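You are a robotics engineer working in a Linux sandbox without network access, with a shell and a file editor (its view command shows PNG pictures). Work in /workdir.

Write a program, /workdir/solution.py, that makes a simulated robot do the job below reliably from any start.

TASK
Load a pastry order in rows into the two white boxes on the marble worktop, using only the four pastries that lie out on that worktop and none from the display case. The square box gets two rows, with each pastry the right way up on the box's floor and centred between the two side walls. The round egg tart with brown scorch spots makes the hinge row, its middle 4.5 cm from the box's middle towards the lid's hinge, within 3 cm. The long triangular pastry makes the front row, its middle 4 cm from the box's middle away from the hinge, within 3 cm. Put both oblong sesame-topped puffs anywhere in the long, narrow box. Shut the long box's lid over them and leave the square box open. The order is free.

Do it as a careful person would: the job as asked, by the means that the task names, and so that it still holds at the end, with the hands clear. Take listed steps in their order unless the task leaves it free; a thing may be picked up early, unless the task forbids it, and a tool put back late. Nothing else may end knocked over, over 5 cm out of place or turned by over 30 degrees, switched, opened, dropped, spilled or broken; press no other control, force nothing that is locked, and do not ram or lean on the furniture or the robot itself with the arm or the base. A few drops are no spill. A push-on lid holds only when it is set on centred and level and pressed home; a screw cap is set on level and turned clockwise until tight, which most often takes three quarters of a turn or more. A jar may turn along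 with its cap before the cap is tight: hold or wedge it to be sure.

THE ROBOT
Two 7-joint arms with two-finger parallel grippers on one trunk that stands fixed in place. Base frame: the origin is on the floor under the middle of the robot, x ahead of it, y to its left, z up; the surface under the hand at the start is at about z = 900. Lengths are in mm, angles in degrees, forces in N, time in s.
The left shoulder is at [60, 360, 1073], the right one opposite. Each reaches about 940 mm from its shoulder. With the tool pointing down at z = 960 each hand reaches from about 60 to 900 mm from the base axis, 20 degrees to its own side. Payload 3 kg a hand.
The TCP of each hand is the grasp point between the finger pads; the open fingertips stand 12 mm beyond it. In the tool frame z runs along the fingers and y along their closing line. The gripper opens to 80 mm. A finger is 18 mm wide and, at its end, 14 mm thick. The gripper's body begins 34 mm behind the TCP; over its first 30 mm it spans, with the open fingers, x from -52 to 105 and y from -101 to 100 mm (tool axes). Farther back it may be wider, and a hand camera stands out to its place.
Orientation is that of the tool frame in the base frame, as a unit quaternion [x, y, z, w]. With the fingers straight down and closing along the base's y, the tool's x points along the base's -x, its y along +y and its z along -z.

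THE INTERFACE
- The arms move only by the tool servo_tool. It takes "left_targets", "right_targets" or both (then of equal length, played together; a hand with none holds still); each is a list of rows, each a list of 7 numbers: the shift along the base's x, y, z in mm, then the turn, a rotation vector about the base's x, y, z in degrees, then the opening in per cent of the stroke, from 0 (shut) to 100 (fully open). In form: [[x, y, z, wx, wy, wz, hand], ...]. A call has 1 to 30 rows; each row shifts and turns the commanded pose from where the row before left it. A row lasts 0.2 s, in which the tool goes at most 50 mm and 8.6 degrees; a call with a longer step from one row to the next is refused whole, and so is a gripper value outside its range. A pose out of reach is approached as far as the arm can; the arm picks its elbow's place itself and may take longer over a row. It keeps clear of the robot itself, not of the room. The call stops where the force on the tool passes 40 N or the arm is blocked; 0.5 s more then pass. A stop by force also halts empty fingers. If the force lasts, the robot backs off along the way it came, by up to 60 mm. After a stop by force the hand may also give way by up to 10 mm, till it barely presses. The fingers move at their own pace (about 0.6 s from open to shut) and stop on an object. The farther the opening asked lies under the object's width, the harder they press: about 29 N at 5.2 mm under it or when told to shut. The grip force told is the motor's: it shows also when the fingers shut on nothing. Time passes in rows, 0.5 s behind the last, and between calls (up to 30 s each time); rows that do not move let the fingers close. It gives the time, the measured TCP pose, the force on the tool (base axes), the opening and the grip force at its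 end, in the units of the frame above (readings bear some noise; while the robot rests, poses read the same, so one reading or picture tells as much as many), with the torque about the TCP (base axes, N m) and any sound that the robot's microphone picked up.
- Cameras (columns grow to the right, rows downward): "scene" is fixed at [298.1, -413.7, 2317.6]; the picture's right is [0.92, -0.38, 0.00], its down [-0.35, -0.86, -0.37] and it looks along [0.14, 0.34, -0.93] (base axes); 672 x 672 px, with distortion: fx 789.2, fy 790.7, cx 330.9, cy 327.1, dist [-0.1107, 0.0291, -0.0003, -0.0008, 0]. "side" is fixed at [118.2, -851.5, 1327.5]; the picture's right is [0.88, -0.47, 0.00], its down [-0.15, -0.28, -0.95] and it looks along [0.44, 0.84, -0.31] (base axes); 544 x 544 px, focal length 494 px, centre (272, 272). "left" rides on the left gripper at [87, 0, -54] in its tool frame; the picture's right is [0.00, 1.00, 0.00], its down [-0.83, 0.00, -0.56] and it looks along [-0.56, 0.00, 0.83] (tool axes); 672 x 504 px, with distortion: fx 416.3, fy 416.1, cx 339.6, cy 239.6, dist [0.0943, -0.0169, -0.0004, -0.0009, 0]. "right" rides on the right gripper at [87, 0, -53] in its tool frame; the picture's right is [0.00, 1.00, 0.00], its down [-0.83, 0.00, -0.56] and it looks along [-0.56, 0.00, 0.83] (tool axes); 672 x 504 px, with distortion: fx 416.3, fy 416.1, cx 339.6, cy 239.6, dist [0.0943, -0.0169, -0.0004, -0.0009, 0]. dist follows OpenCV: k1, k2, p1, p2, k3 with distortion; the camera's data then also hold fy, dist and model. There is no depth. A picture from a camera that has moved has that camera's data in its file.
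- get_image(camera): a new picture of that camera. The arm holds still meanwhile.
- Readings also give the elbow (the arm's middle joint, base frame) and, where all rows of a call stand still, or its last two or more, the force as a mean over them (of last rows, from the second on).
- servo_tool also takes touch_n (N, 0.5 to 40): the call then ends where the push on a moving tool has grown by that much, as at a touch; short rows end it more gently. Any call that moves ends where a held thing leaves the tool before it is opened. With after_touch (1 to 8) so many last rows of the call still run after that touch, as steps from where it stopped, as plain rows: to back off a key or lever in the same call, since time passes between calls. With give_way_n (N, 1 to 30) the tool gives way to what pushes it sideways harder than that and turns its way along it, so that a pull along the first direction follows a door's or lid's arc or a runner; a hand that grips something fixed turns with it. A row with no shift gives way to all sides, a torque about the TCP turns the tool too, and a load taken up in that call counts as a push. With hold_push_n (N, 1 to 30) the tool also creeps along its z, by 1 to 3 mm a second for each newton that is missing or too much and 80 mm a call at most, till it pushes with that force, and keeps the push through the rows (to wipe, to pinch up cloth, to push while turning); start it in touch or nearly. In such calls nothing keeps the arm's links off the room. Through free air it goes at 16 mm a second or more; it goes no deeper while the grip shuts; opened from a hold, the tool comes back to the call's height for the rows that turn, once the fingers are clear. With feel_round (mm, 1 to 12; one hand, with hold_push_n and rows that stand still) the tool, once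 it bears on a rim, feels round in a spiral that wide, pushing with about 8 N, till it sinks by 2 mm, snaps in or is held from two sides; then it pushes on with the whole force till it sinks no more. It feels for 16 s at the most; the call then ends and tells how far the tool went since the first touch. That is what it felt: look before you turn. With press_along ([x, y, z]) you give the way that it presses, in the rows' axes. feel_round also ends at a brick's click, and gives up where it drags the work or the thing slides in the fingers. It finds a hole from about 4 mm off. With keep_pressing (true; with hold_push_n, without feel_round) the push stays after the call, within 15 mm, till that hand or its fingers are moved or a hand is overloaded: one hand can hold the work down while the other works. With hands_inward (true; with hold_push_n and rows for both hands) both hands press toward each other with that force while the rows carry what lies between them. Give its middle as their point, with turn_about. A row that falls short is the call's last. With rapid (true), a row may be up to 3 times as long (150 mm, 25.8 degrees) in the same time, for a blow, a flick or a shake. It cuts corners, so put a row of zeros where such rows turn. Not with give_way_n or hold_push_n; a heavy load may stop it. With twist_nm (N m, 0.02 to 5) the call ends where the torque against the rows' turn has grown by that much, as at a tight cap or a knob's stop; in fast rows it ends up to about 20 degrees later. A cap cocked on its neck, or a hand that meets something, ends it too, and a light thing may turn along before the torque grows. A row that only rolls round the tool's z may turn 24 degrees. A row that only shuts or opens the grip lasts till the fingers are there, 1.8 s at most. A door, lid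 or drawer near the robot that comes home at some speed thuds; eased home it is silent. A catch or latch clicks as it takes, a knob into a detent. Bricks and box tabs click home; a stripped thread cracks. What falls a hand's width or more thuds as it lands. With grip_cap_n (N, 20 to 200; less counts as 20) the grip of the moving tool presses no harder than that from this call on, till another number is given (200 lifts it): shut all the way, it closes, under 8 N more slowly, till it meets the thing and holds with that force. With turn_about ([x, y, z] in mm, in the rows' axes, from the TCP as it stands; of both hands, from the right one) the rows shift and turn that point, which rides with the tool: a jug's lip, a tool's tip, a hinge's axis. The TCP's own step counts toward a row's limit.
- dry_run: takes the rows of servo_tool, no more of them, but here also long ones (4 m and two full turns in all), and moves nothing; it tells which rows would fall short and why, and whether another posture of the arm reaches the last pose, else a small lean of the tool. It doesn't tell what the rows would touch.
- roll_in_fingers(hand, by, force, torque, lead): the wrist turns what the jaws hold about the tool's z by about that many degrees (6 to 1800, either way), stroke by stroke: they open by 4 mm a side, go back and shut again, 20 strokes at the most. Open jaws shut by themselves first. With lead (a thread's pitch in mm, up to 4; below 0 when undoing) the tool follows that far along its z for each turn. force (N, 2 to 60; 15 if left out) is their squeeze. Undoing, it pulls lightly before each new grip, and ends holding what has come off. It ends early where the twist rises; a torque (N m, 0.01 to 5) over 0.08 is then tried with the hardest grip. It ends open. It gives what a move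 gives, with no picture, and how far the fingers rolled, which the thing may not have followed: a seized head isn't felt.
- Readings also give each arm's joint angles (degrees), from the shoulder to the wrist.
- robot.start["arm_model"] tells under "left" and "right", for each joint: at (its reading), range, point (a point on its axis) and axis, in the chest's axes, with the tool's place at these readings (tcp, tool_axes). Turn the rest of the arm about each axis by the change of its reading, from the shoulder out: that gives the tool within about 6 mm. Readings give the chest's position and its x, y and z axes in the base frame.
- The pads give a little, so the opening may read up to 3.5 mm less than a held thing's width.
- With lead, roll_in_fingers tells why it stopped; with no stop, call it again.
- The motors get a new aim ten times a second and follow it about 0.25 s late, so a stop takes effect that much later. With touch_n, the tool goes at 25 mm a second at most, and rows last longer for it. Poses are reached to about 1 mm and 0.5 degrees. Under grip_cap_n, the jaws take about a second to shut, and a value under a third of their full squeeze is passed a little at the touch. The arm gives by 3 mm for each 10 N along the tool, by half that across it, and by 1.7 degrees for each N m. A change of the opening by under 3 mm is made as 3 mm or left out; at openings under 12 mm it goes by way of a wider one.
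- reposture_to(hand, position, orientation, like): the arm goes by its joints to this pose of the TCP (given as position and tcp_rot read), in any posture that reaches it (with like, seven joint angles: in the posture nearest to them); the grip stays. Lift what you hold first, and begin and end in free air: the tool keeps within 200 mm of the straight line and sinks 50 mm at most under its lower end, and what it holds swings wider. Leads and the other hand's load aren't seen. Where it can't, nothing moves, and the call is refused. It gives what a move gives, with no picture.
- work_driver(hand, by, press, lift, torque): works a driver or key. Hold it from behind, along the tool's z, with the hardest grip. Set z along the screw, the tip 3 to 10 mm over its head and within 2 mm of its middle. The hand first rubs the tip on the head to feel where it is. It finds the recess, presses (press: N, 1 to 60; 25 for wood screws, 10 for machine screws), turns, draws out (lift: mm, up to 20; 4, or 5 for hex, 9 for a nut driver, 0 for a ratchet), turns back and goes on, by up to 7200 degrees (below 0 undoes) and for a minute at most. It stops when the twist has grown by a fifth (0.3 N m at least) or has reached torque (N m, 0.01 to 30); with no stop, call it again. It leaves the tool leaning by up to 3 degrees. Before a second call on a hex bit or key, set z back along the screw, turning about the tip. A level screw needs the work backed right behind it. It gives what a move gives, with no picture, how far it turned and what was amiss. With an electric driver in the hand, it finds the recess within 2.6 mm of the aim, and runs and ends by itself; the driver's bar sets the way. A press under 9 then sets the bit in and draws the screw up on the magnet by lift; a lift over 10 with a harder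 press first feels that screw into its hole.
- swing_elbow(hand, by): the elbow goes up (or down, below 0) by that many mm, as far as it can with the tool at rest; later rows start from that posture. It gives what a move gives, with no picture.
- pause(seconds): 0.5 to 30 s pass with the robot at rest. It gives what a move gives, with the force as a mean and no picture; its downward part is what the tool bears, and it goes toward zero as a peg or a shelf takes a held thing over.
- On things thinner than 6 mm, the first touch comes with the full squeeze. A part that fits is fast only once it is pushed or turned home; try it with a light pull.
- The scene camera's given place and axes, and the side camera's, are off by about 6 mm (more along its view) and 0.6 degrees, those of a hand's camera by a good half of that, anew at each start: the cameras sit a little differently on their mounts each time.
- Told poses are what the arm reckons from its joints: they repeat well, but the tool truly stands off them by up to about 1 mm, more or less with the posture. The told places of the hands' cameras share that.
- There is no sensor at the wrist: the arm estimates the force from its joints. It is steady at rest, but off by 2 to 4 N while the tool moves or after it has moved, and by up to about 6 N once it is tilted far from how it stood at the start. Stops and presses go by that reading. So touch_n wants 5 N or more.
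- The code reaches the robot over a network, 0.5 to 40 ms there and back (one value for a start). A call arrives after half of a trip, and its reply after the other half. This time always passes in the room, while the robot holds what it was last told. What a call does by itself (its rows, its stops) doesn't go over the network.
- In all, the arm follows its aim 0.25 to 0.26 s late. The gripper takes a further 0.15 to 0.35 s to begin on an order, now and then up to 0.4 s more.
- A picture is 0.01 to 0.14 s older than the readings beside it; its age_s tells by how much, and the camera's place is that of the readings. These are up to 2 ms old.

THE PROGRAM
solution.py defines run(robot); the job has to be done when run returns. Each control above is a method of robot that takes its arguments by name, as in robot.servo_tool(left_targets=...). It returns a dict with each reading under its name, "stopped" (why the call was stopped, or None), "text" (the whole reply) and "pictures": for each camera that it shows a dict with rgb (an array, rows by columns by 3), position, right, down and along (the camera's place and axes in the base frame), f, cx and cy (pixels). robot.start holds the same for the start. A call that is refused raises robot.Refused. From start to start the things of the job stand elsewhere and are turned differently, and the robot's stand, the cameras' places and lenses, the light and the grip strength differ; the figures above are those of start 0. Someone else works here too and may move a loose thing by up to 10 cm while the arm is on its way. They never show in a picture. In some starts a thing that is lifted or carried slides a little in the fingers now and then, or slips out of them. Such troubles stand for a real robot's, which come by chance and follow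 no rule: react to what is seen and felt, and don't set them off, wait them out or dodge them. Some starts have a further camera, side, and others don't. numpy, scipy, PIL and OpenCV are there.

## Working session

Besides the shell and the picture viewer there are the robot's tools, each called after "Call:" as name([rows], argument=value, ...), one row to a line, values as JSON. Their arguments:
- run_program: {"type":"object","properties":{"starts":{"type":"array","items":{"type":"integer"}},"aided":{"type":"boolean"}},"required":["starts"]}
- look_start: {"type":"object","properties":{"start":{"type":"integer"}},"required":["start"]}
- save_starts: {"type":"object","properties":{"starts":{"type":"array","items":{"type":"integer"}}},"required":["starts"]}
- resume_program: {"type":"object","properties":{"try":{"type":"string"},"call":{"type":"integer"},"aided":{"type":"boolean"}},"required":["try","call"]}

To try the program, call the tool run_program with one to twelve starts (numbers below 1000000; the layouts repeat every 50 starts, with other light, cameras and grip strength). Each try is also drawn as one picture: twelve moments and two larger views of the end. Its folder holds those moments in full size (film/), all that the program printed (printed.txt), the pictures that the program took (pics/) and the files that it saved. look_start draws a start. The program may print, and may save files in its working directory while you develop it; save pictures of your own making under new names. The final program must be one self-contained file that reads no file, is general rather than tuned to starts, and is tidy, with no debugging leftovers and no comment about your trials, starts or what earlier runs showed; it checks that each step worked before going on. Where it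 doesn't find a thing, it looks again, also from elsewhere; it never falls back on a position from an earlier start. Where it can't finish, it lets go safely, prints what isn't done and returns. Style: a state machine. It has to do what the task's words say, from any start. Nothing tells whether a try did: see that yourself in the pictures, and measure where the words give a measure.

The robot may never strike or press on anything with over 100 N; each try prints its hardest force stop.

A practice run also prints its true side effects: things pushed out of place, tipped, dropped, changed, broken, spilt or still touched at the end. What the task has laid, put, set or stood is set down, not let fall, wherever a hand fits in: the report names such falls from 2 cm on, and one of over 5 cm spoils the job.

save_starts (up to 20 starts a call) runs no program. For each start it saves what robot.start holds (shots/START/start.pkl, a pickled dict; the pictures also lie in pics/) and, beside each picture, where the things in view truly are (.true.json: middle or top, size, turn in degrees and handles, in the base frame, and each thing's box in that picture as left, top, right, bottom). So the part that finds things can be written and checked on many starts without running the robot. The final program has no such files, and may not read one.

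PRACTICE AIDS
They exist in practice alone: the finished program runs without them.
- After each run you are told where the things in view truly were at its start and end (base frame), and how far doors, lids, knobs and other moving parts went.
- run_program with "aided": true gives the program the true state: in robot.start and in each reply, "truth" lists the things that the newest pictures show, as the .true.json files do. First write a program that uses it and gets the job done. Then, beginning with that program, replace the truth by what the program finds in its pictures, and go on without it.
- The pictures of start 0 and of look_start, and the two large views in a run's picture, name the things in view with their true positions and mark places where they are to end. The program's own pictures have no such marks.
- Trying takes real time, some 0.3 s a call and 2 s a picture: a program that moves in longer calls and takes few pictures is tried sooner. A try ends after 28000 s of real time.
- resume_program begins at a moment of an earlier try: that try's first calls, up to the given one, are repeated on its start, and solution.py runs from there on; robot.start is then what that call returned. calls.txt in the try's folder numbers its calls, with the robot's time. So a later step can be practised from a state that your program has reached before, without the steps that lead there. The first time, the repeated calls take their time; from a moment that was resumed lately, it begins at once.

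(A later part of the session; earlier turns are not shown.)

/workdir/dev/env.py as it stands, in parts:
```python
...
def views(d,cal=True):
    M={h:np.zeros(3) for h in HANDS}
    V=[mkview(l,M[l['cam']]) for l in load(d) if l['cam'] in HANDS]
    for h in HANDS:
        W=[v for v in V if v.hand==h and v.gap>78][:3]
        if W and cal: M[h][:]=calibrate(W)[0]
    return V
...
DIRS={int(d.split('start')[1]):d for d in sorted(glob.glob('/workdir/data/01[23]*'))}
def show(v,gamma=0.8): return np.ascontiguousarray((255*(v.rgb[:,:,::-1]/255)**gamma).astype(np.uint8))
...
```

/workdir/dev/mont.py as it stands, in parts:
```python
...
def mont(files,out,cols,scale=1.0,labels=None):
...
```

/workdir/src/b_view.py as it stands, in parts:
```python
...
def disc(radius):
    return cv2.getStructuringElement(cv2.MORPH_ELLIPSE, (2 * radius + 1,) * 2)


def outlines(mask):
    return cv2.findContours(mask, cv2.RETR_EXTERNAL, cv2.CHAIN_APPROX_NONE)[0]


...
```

```bash
cd /workdir && ls; ls dev runs data; cat dev/quiet.py dev/logs.py dev/layouts.py dev/mont.py; cat shots/0/pics/000_scene.true.json | head -c 3000
```

```text
data
dev
pics
runs
shots
solution.py
src
start0
data:
011_start0
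012_start17
012_start18
012_start4
012_start9
013_start1
013_start10
013_start13
013_start15
013_start19
013_start2
013_start24
013_start31
013_start34
013_start37
013_start39
013_start6

dev:
cam.py
env.py
kin.py
layouts.py
list.py
logs.py
m1.png
m2.png
mont.py
pad.py
quiet.py
x1.py
x10.py
x2.py
x3.py
x4.py
x5.py
x6.py
x7.py
x8.py
x9.py
xf.py
xlib.py

runs:
003_start0
004_start0
005_start0
006_start0
006_start50
007_start0
008_start0
008_start50
009_start0
009_start100
010_start0
010_start100
011_start0
012_start17
012_start18
012_start4
012_start9
013_start1
013_start10
013_start13
013_start15
013_start19
013_start2
013_start24
013_start31
013_start34
013_start37
013_start39
013_start6
import builtins as _b
_log=open('out.txt','w')
def print(*a,**k): _b.print(*a,**k,file=_log,flush=True)
import pickle,cv2,numpy as np
def load(d):
    out=[]
    for cam,tag,r,last in pickle.load(open(d+'/log.pkl','rb')):
        p=dict(r['pictures'][cam])
        if np.ndim(p['rgb'])<3: p['rgb']=cv2.imdecode(p['rgb'],1)
        for k in('position','right','down','along'): p[k]=np.array(p[k],float)
        out.append(dict(cam=cam,tag=tag,pic=p,truth=r.get('truth'),last=last))
    return out
import json,glob,os,pickle,numpy as np,cv2
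def truth(s):
    seen={}
    for f in sorted(glob.glob(f'/workdir/shots/{s}/pics/*.true.json')):
        for t in json.load(open(f))['things']:
            if 'top' in t: continue
            seen[(t['name'],tuple(t['centre']))]=t
    return [seen[k] for k in sorted(seen)]
def start(s): return pickle.load(open(f'/workdir/shots/{s}/start.pkl','rb'))
def draw(s,sc=0.26):
    im=np.full((int(1000*sc),int(1800*sc),3),255,np.uint8)
    P=lambda x,y:(int((950-y)*sc),int((950-x)*sc))
    def rect(c,sz,yaw,col):
        a=np.radians(yaw);u=np.array([np.cos(a),np.sin(a)]);v=np.array([-u[1],u[0]])
        pts=[P(*(np.array(c[:2])+i*u*sz[0]/2+j*v*sz[1]/2)) for i,j in((1,1),(1,-1),(-1,-1),(-1,1))]
        cv2.polylines(im,[np.array(pts)],True,col,1,cv2.LINE_AA)
        return u,v
    for t in truth(s):
        n=t['name']
        if 'moves' in t: continue
        if n=='portuguese egg tart': cv2.circle(im,P(*t['centre'][:2]),int(36*sc),(0,160,255),-1);continue
        col={'curry puff':(0,0,255),'sesame pork puff':(0,150,0)}.get(n,(0,0,0))
        u,v=rect(t['centre'],t['size'],t['yaw'],col)
        if n=='four-tart box': rect(np.array(t['centre'][:2])+v*(90+38),(180,76),t['yaw'],(255,0,0))
        if n=='long puff box': rect(np.array(t['centre'][:2])+v*(50+7),(190,14),t['yaw'],(255,0,0))
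    for y in(360,-360):
        cv2.circle(im,P(60,y),4,(0,0,0),-1);cv2.circle(im,P(60,y),int(790*sc),(200,200,200),1)
    st=start(s)
    cv2.putText(im,f"{s} {'S' if 'side' in st['pictures'] else ''}",(5,25),0,0.7,(0,0,0),2)
    cv2.rectangle(im,(0,0),(im.shape[1]-1,im.shape[0]-1),(0,0,0))
    return im
if __name__=='__main__':
    import sys;sys.path.insert(0,'dev');from mont import mont
    mont([draw(s) for s in range(20,40)],'dev/m1.png',4)
    mont([draw(s) for s in range(0,20)],'dev/m2.png',4)
    for s in range(40):
        T=truth(s)
        print(s,sorted(set((t['name'][:9],tuple(t['size'])) for t in T if 'size' in t and t['name'] not in('tongs',))) if s in(20,30,39) else '',[t['now'] for t in T if 'now' in t],len([t for t in T if 'puff'==t['name'][-4:] or t['name'][-4:]=='tart']),set(t['foot_top_z'][0] for t in T if 'size' in t),set(t['name'] for t in T)-{'tongs','curry puff','four-tart box','four-tart box lid','long puff box','long puff box lid','portuguese egg tart','sesame pork puff'})
import sys,cv2,numpy as np
def mont(files,out,cols,scale=1.0,labels=None):
    ims=[cv2.imread(f) if isinstance(f,str) else f for f in files]
    h=max(i.shape[0] for i in ims);w=max(i.shape[1] for i in ims)
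    rows=(len(ims)+cols-1)//cols
    M=np.zeros((rows*h,cols*w,3),np.uint8)
    for k,i in enumerate(ims):
        i=i.copy()
        if labels: cv2.putText(i,str(labels[k]),(5,25),0,0.8,(0,255,0),2)
        M[k//cols*h:k//cols*h+i.shape[0],k%cols*w:k%cols*w+i.shape[1]]=i
    if scale!=1: M=cv2.resize(M,None,fx=scale,fy=scale,interpolation=cv2.INTER_AREA)
    cv2.imwrite(out,M)
if __name__=='__main__':
    mont(sys.argv[4:],sys.argv[1],int(sys.argv[2]),float(sys.argv[3]),[f.split('/')[-1] if 'shots' not in f else f.split('/')[1] for f in sys.argv[4:]])
{"time_s": 0.0, "things": [{"name": "portuguese egg tart", "centre": [656.0, 321.0, 915.0], "size": [72.0, 72.0, 31.0], "yaw": -117.0, "tilt": 0, "foot_top_z": [900.0, 931.0], "box": [334, 195, 369, 227]}, {"name": "four-tart box", "top": [636.0, 88.0, 901.0], "size": [172.0, 172.0], "yaw": -86.0}, {"name": "curry puff", "centre": [471.0, 408.0, 918.0], "size": [155.0, 76.0, 36.0], "yaw": -86.0, "tilt": 0, "foot_top_z": [900.0, 936.0], "box": [221, 185, 268, 246]}, {"name": "sesame pork puff", "centre": [664.0, -48.0, 919.0], "size": [91.0, 47.0, 39.0], "yaw": -162.0, "tilt": 0, "foot_top_z": [900.0, 939.0], "box": [423, 352, 453, 370]}, {"name": "long puff box", "top": [705.0, -308.0, 901.0], "size": [182.0, 92.0], "yaw": -86.0}, {"name": "sesame pork puff", "centre": [474.0, -285.0, 919.0], "size": [88.0, 48.0, 38.0], "yaw": -87.0, "tilt": 0, "foot_top_z": [900.0, 938.0], "box": [367, 504, 408, 556]}, {"name": "long puff box lid", "centre": [762.0, -304.0, 1008.0], "moves": "turns", "axis": [-0.07, 1.0, 0.0], "pivot": [755.0, -304.0, 953.0], "now": 98.0, "shut_open": [0.0, 115.0], "box": [511, 407, 596, 527]}, {"name": "four-tart box lid", "centre": [767.0, 97.0, 1038.0], "moves": "turns", "axis": [-0.07, 1.0, 0.0], "pivot":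 [726.0, 95.0, 951.0], "now": 115.0, "shut_open": [0.0, 115.0], "box": [409, 188, 510, 329]}, {"name": "four-tart box", "centre": [636.0, 88.0, 925.0], "size": [180.0, 180.0, 50.0], "yaw": -86.0, "tilt": 0, "foot_top_z": [900.0, 950.0], "box": [326, 251, 453, 376]}, {"name": "long puff box", "centre": [705.0, -308.0, 926.0], "size": [190.0, 100.0, 52.0], "yaw": -86.0, "tilt": 0, "foot_top_z": [900.0, 952.0], "box": [459, 428, 568, 554]}]}
```

View /workdir/start0/pics/000_scene.png

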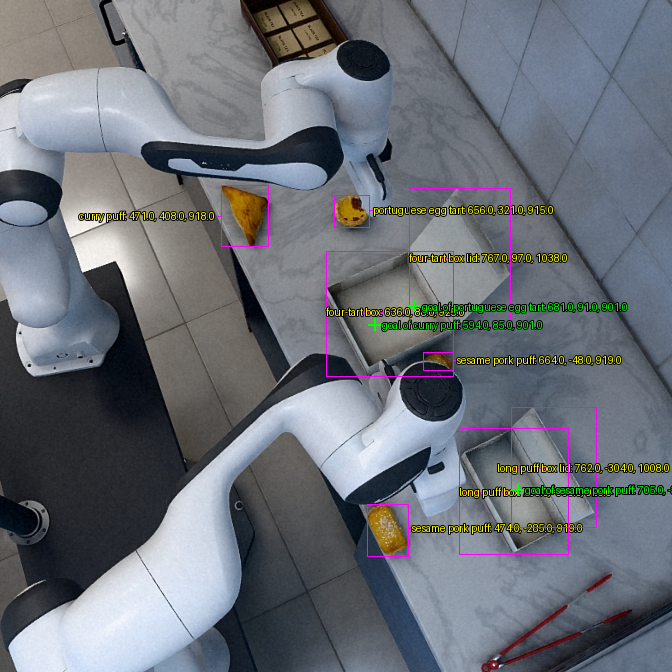

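```bash
cd /workdir && export OMP_NUM_THREADS=1 OPENBLAS_NUM_THREADS=1 && python dev/layouts.py >/dev/null; cat dev/x9.py | head -80; cat dev/x10.py; ls runs/011_start0; cat runs/011_start0/printed.txt | tail -20
```

```text
def run(robot):
    x=X(robot)
    h='right'
    c=np.array([705,-308,0.]);yaw=-86;v=U(yaw+90);u=U(yaw)
    R=ori(yaw+90)   # tool -x toward hinge
    hinge=c+v*50+Z*953
    def at(a,r,off): # point off the outer face of the lid
        d=-v*np.cos(np.radians(a))+Z*np.sin(np.radians(a));n=v*np.sin(np.radians(a))+Z*np.cos(np.radians(a))
        return hinge+d*r+n*off
    def tcp(a,r,off): return at(a,r,off)+Z*12+v*9
    repos(x,h,c+Z*1190,R)
    x.grip(h,30)
    p=tcp(98,80,15)
    x.go(h,p+Z*60,R);tr(x,h,'long');tr(x,'side','long')
    x.go(h,p,R,step=15);tr(x,h,'long')
    for a in (95,85,75,60,45,30,20,15,10,6,3,0,-2):
        x.go(h,tcp(a,80,1),R,step=8,**({'touch_n':8} if a<20 else {}));print(a,x.last['text'][-200:] if 'ound' in x.last['text'] else '');tr(x,h,'long')
        if a in(45,15,6,0):tr(x,'side','none')
    x.go(h,tcp(0,80,60),R,step=15);tr(x,h,'long');tr(x,'side','long')
    robot.pause(seconds=10);tr(x,h,'long')
    x.look(h,c+Z*930,yaw+90,250,pitch=-20);tr(x,h,'long')
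    x.save()
def run(robot):
    x=X(robot);T={}
    def pic(cam,tag):
        r=x.pic(cam,tag)
        for t in r['truth']:
            if 'moves' not in t: c=np.array(t.get('top',t.get('centre')));T[(t['name'],tuple(np.round(c[:2]/60)))]=dict(t,centre=[c[0],c[1],925])
        p=r['pictures'][cam];p['rgb']=cv2.imencode('.png',p['rgb'])[1]
    S={'left':np.array([60,360,0.]),'right':np.array([60,-360,0.])}
    def survey(h,az):
        repos(x,h,S[h]+U(az)*410+Z*1360,ori(az,13));pic(h,f'survey{az}')
    survey('left',25);survey('right',-20)
    survey('right',10);survey('right',40);repos(x,'right',S['right']+U(-20)*410+Z*1360,ori(-20,13));survey('left',-35);survey('left',-5)
    if not any('curry' in k[0] for k in T): survey('left',55);survey('left',85)
    for h in('left','right'):
        for t in sorted(list(T.values()),key=lambda t:t['centre'][1]):
            c=np.array(t['centre'])
            if (c[1]>0)!=(h=='left') or c[0]<50 or not any(k in t['name'] for k in('box','puff','tart')) or 'tea ' in t['name']: continue
            d=c-S[h];az=np.degrees(np.arctan2(d[1],d[0]))
            for dy,pitch in((-75,-10),(0,25),(75,5)) if 'box' in t['name'] else ((0,25),):
                R=ori(az+dy,pitch);al=R@[-0.56,0,0.83];p=c-R@[87,0,-54.];p=p+al*(1175-p[2])/al[2]
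                try: repos(x,h,p,R);pic(h,t['name'])
                except robot.Refused as e: print('refused',e)
        repos(x,h,S[h]+U(25 if h=='left' else -20)*410+Z*1360,ori(25 if h=='left' else -20,13))
    x.save()
calls.txt
film
film.png
log.pkl
out.txt
pics
printed.txt
solution.py
```

View /workdir/dev/m2.png

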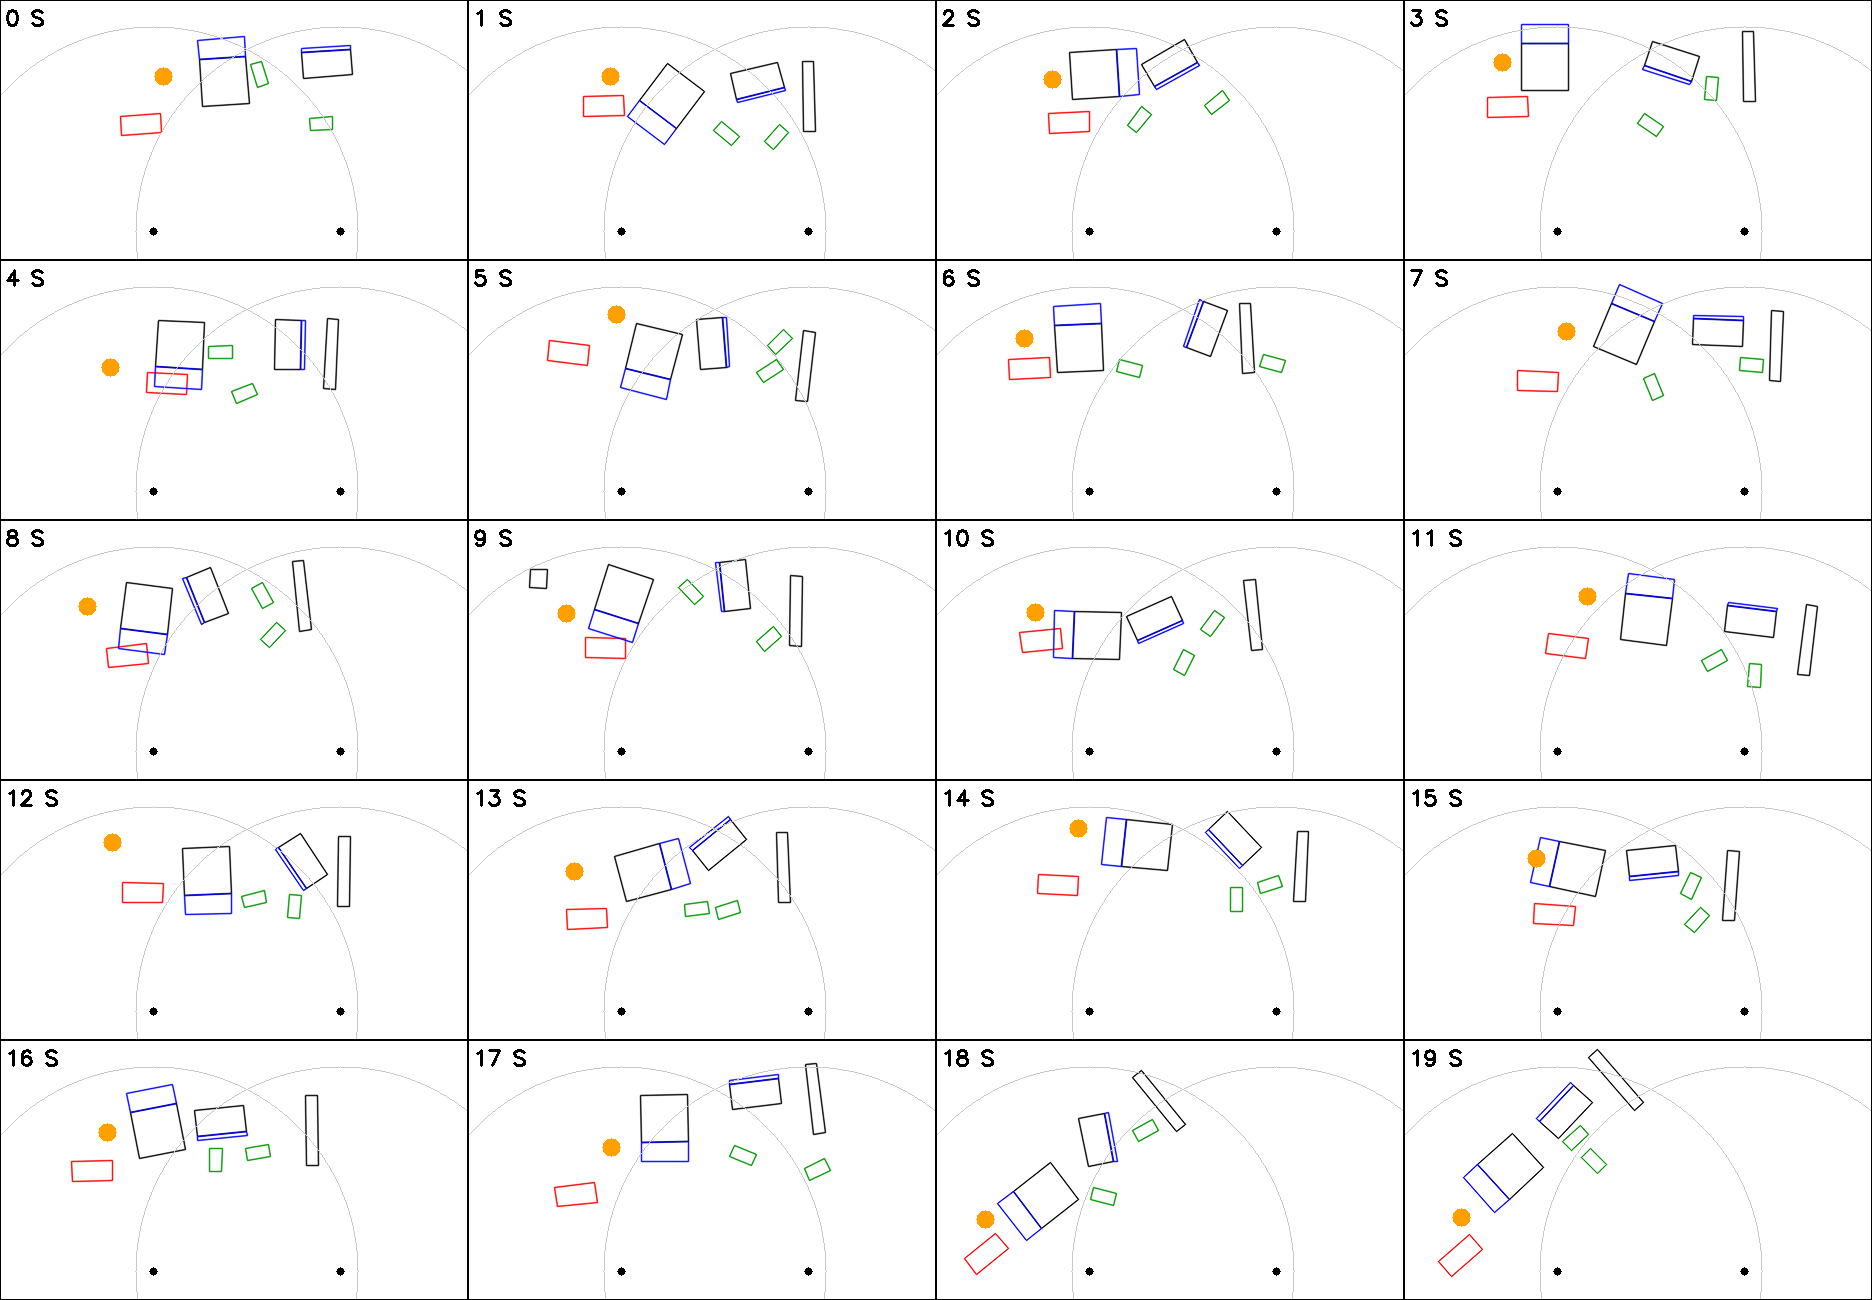

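View /workdir/dev/m1.png

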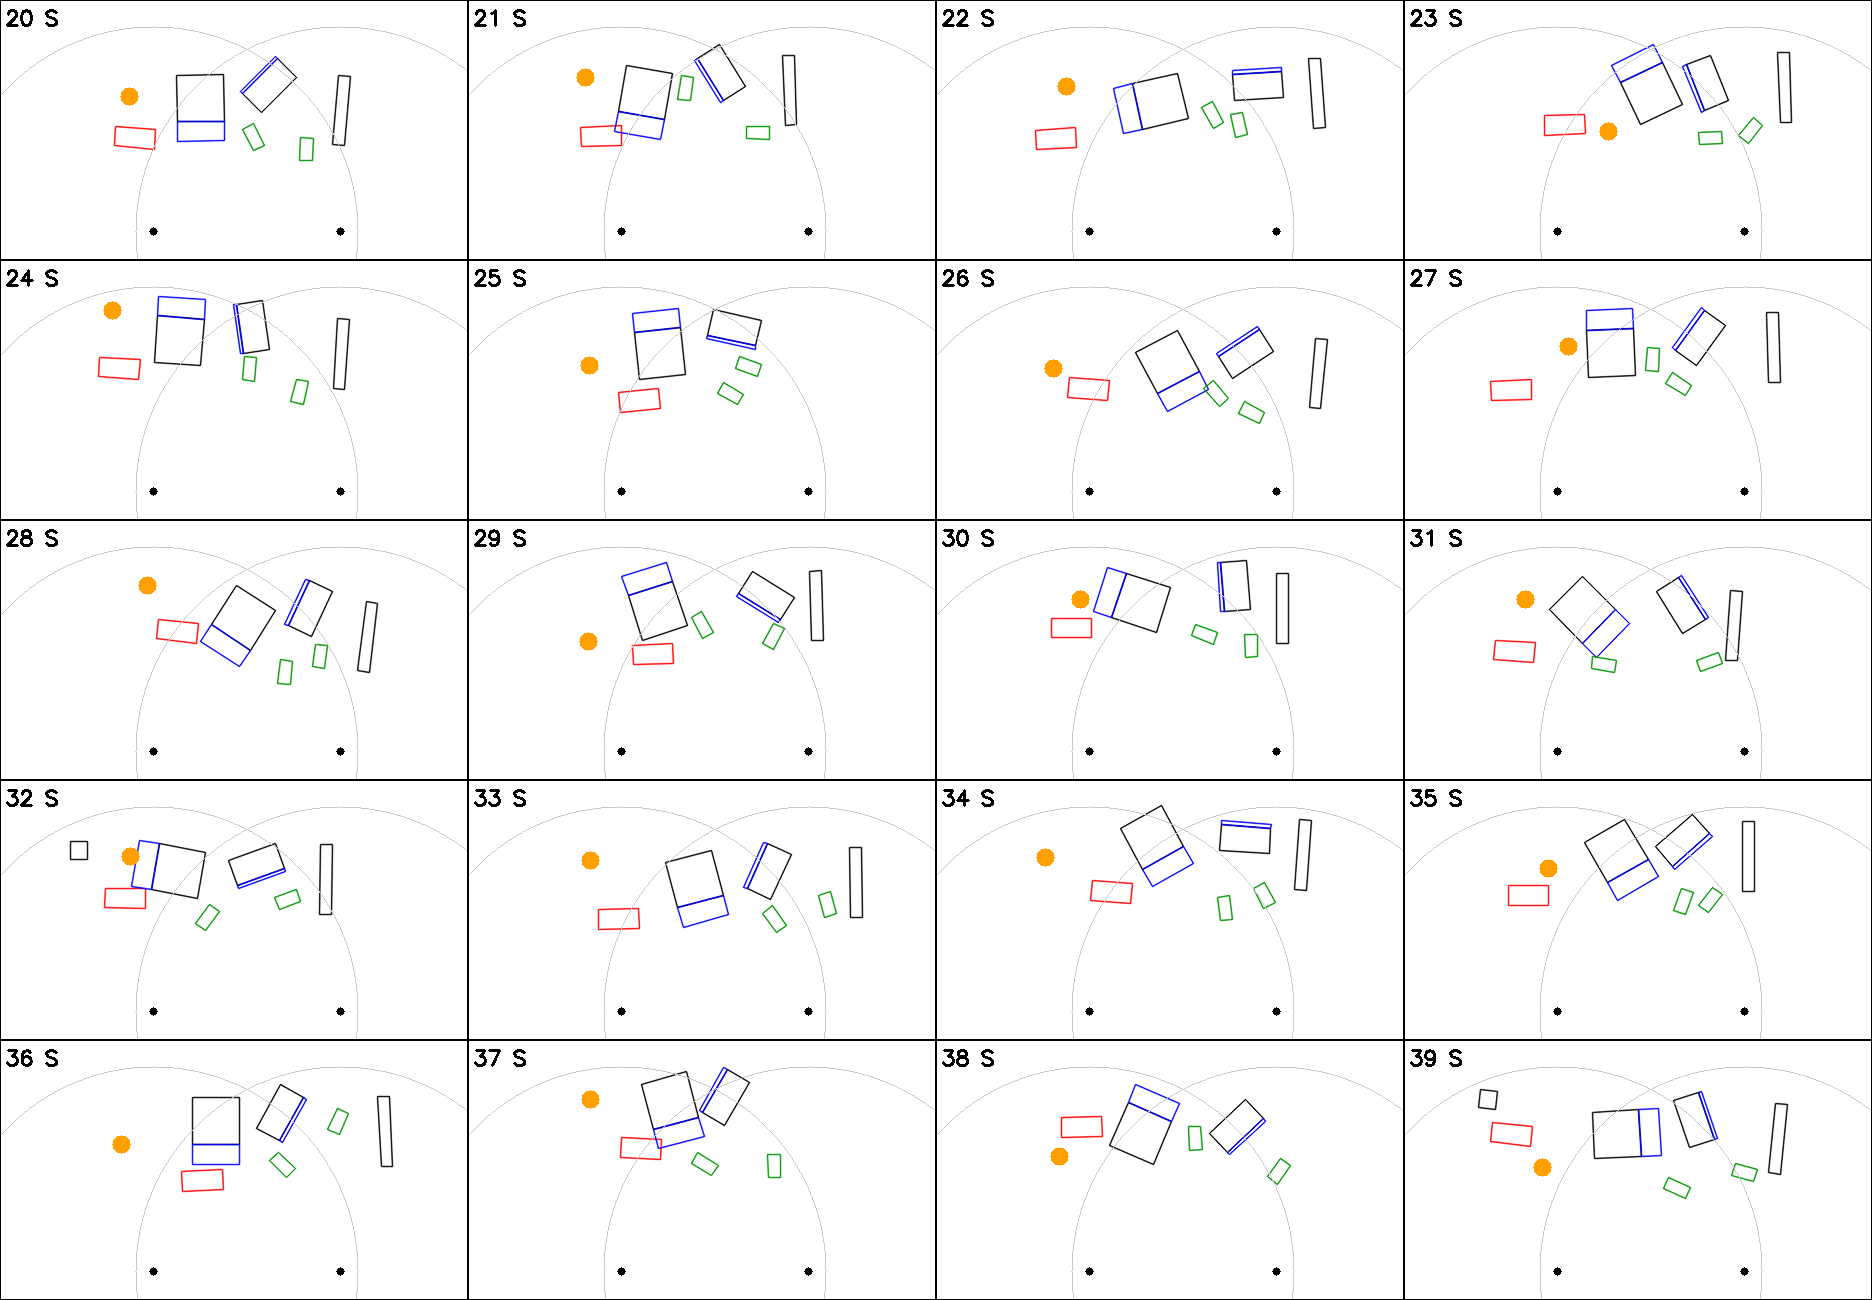

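```bash
cd /workdir && ls runs/013_start1 runs/013_start1/pics | head -40; du -sh runs data; df -h . | tail -1; cat runs/013_start1/printed.txt | tail -5 | cut -c1-600; cat dev/xlib.py; head -c 600 runs/013_start1/calls.txt
```

```text
runs/013_start1:
calls.txt
film
film.png
log.pkl
out.txt
pics
printed.txt
solution.py

runs/013_start1/pics:
000_left.json
000_left.png
000_right.json
000_right.png
000_scene.json
000_scene.png
000_side.json
000_side.png
002_left.json
002_left.png
004_right.json
004_right.png
007_right.json
007_right.png
009_right.json
009_right.png
013_left.json
013_left.png
015_left.json
015_left.png
018_left.json
018_left.png
020_left.json
020_left.png
023_left.json
023_left.png
025_left.json
025_left.png
027_left.json
594M	runs
123M	data
/dev/vda        252G  2.4G   79G   3% /
import numpy as np, cv2, pickle, math, time
from scipy.spatial.transform import Rotation as Rot
np.set_printoptions(precision=1,suppress=True,linewidth=160)
DOWN=np.diag([-1.,1.,-1.])
def rz(a): return Rot.from_euler('z',a,degrees=True).as_matrix()
def ry(a): return Rot.from_euler('y',a,degrees=True).as_matrix()
def rx(a): return Rot.from_euler('x',a,degrees=True).as_matrix()
def ori(yaw,pitch=0,roll=0): return rz(yaw)@DOWN@ry(pitch)@rx(roll)
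class X:
    def __init__(s,robot):
        s.r=robot;s.last=robot.start;s.open={h:min(100,robot.start[h+'_finger_gap']/0.8) for h in('left','right')};s.log=[];s.truth={}
        s.note(robot.start)
    def note(s,r):
        for t in r.get('truth',[]) or []:
            pass
    def pose(s,h): return np.array(s.last[h+'_position']),Rot.from_quat(s.last[h+'_tcp_rot']).as_matrix()
    def rows(s,h,p,R,step=40,ang=7):
        p0,R0=s.pose(h)
        w=Rot.from_matrix(R@R0.T).as_rotvec(degrees=True);d=np.array(p)-p0
        n=max(1,math.ceil(max(np.linalg.norm(d)/step,np.linalg.norm(w)/ang)))
        return [list(d/n)+list(w/n)+[s.open[h]]]*n
    def send(s,h,rows,**kw):
        for i in range(0,len(rows),30):
            s.last=s.r.servo_tool(**{h+'_targets':[[float(v) for v in r] for r in rows[i:i+30]]},**kw)
            if s.last['stopped']: print('STOPPED',s.last['stopped']);break
        return s.last
    def go(s,h,p,R=None,step=40,ang=7,**kw):
        if R is None:R=s.pose(h)[1]
        s.send(h,s.rows(h,p,R,step,ang),**kw)
        p1,R1=s.pose(h)
        print(h,'go',np.array(p),'err',p1-p,Rot.from_matrix(R1@R.T).as_rotvec(degrees=True),'F',s.last[h+'_ft_force'],'q',s.last[h+'_joint angles'],'t',s.last['time_s'])
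    def grip(s,h,mm,**kw):
        s.open[h]=mm/0.8
        s.send(h,[[0]*6+[s.open[h]]],**kw)
        print(h,'grip',mm,'gap',s.last[h+'_finger_gap'],'force',s.last[h+'_grasp_force'],'F',s.last[h+'_ft_force'])
    def pic(s,cam,tag=''):
        r=s.r.get_image(camera=cam)
        s.log.append((cam,tag,r,s.last))
        return r
    def save(s,name='log.pkl'): pickle.dump(s.log,open(name,'wb'))
    def look(s,h,target,yaw,dist,pitch=0,tag=''):
        R=ori(yaw,pitch);cam=np.array([87,0,-54.]);al=np.array([-0.56,0,0.83])
        s.go(h,np.array(target)-R@(cam+al*dist),R)
        return s.pic(h,tag)
1 2.4 s reposture_to
2 2.4 s get_image
3 4.9 s reposture_to
4 4.9 s get_image
5 7.2 s reposture_to
6 7.2 s get_image
7 8.9 s reposture_to
8 8.9 s get_image
9 11.4 s reposture_to
10 14.5 s reposture_to
11 14.5 s get_image
12 16.8 s reposture_to
13 16.8 s get_image
14 20.0 s reposture_to
15 20.0 s get_image
16 23.2 s reposture_to
17 23.2 s get_image
18 25.9 s reposture_to
19 25.9 s get_image
20 28.5 s reposture_to
21 28.5 s get_image
22 30.2 s reposture_to
23 30.2 s get_image
24 31.4 s reposture_to
25 33.2 s reposture_to
26 33.2 s get_image
27 36.2 s reposture_to
28 36.2 s get_image
29 39.3 s re
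```

```bash
cd /workdir && export OMP_NUM_THREADS=1 OPENBLAS_NUM_THREADS=1 && cat > /tmp/a.py <<'E'
exec(open('dev/env.py').read())
ims=[]
for s in (24,6,10,39,9,18,2,15):
    V=views(DIRS[s],False);v=V[0]
    r,g,b=v.tint
    brown=((r-b>0.3)&(v.baked==0)&(v.free>0)).astype(np.uint8)
    m=cv2.morphologyEx(cv2.morphologyEx(brown,cv2.MORPH_OPEN,disc(2)),cv2.MORPH_CLOSE,disc(12))
    im=show(v);cv2.drawContours(im,outlines(v.dark),-1,(0,255,0),2);cv2.drawContours(im,outlines(m),-1,(255,0,255),2)
    ims.append(im)
mont(ims,'/tmp/m.png',4,0.6)
E
python /tmp/a.py
```

```text
(no output)
```

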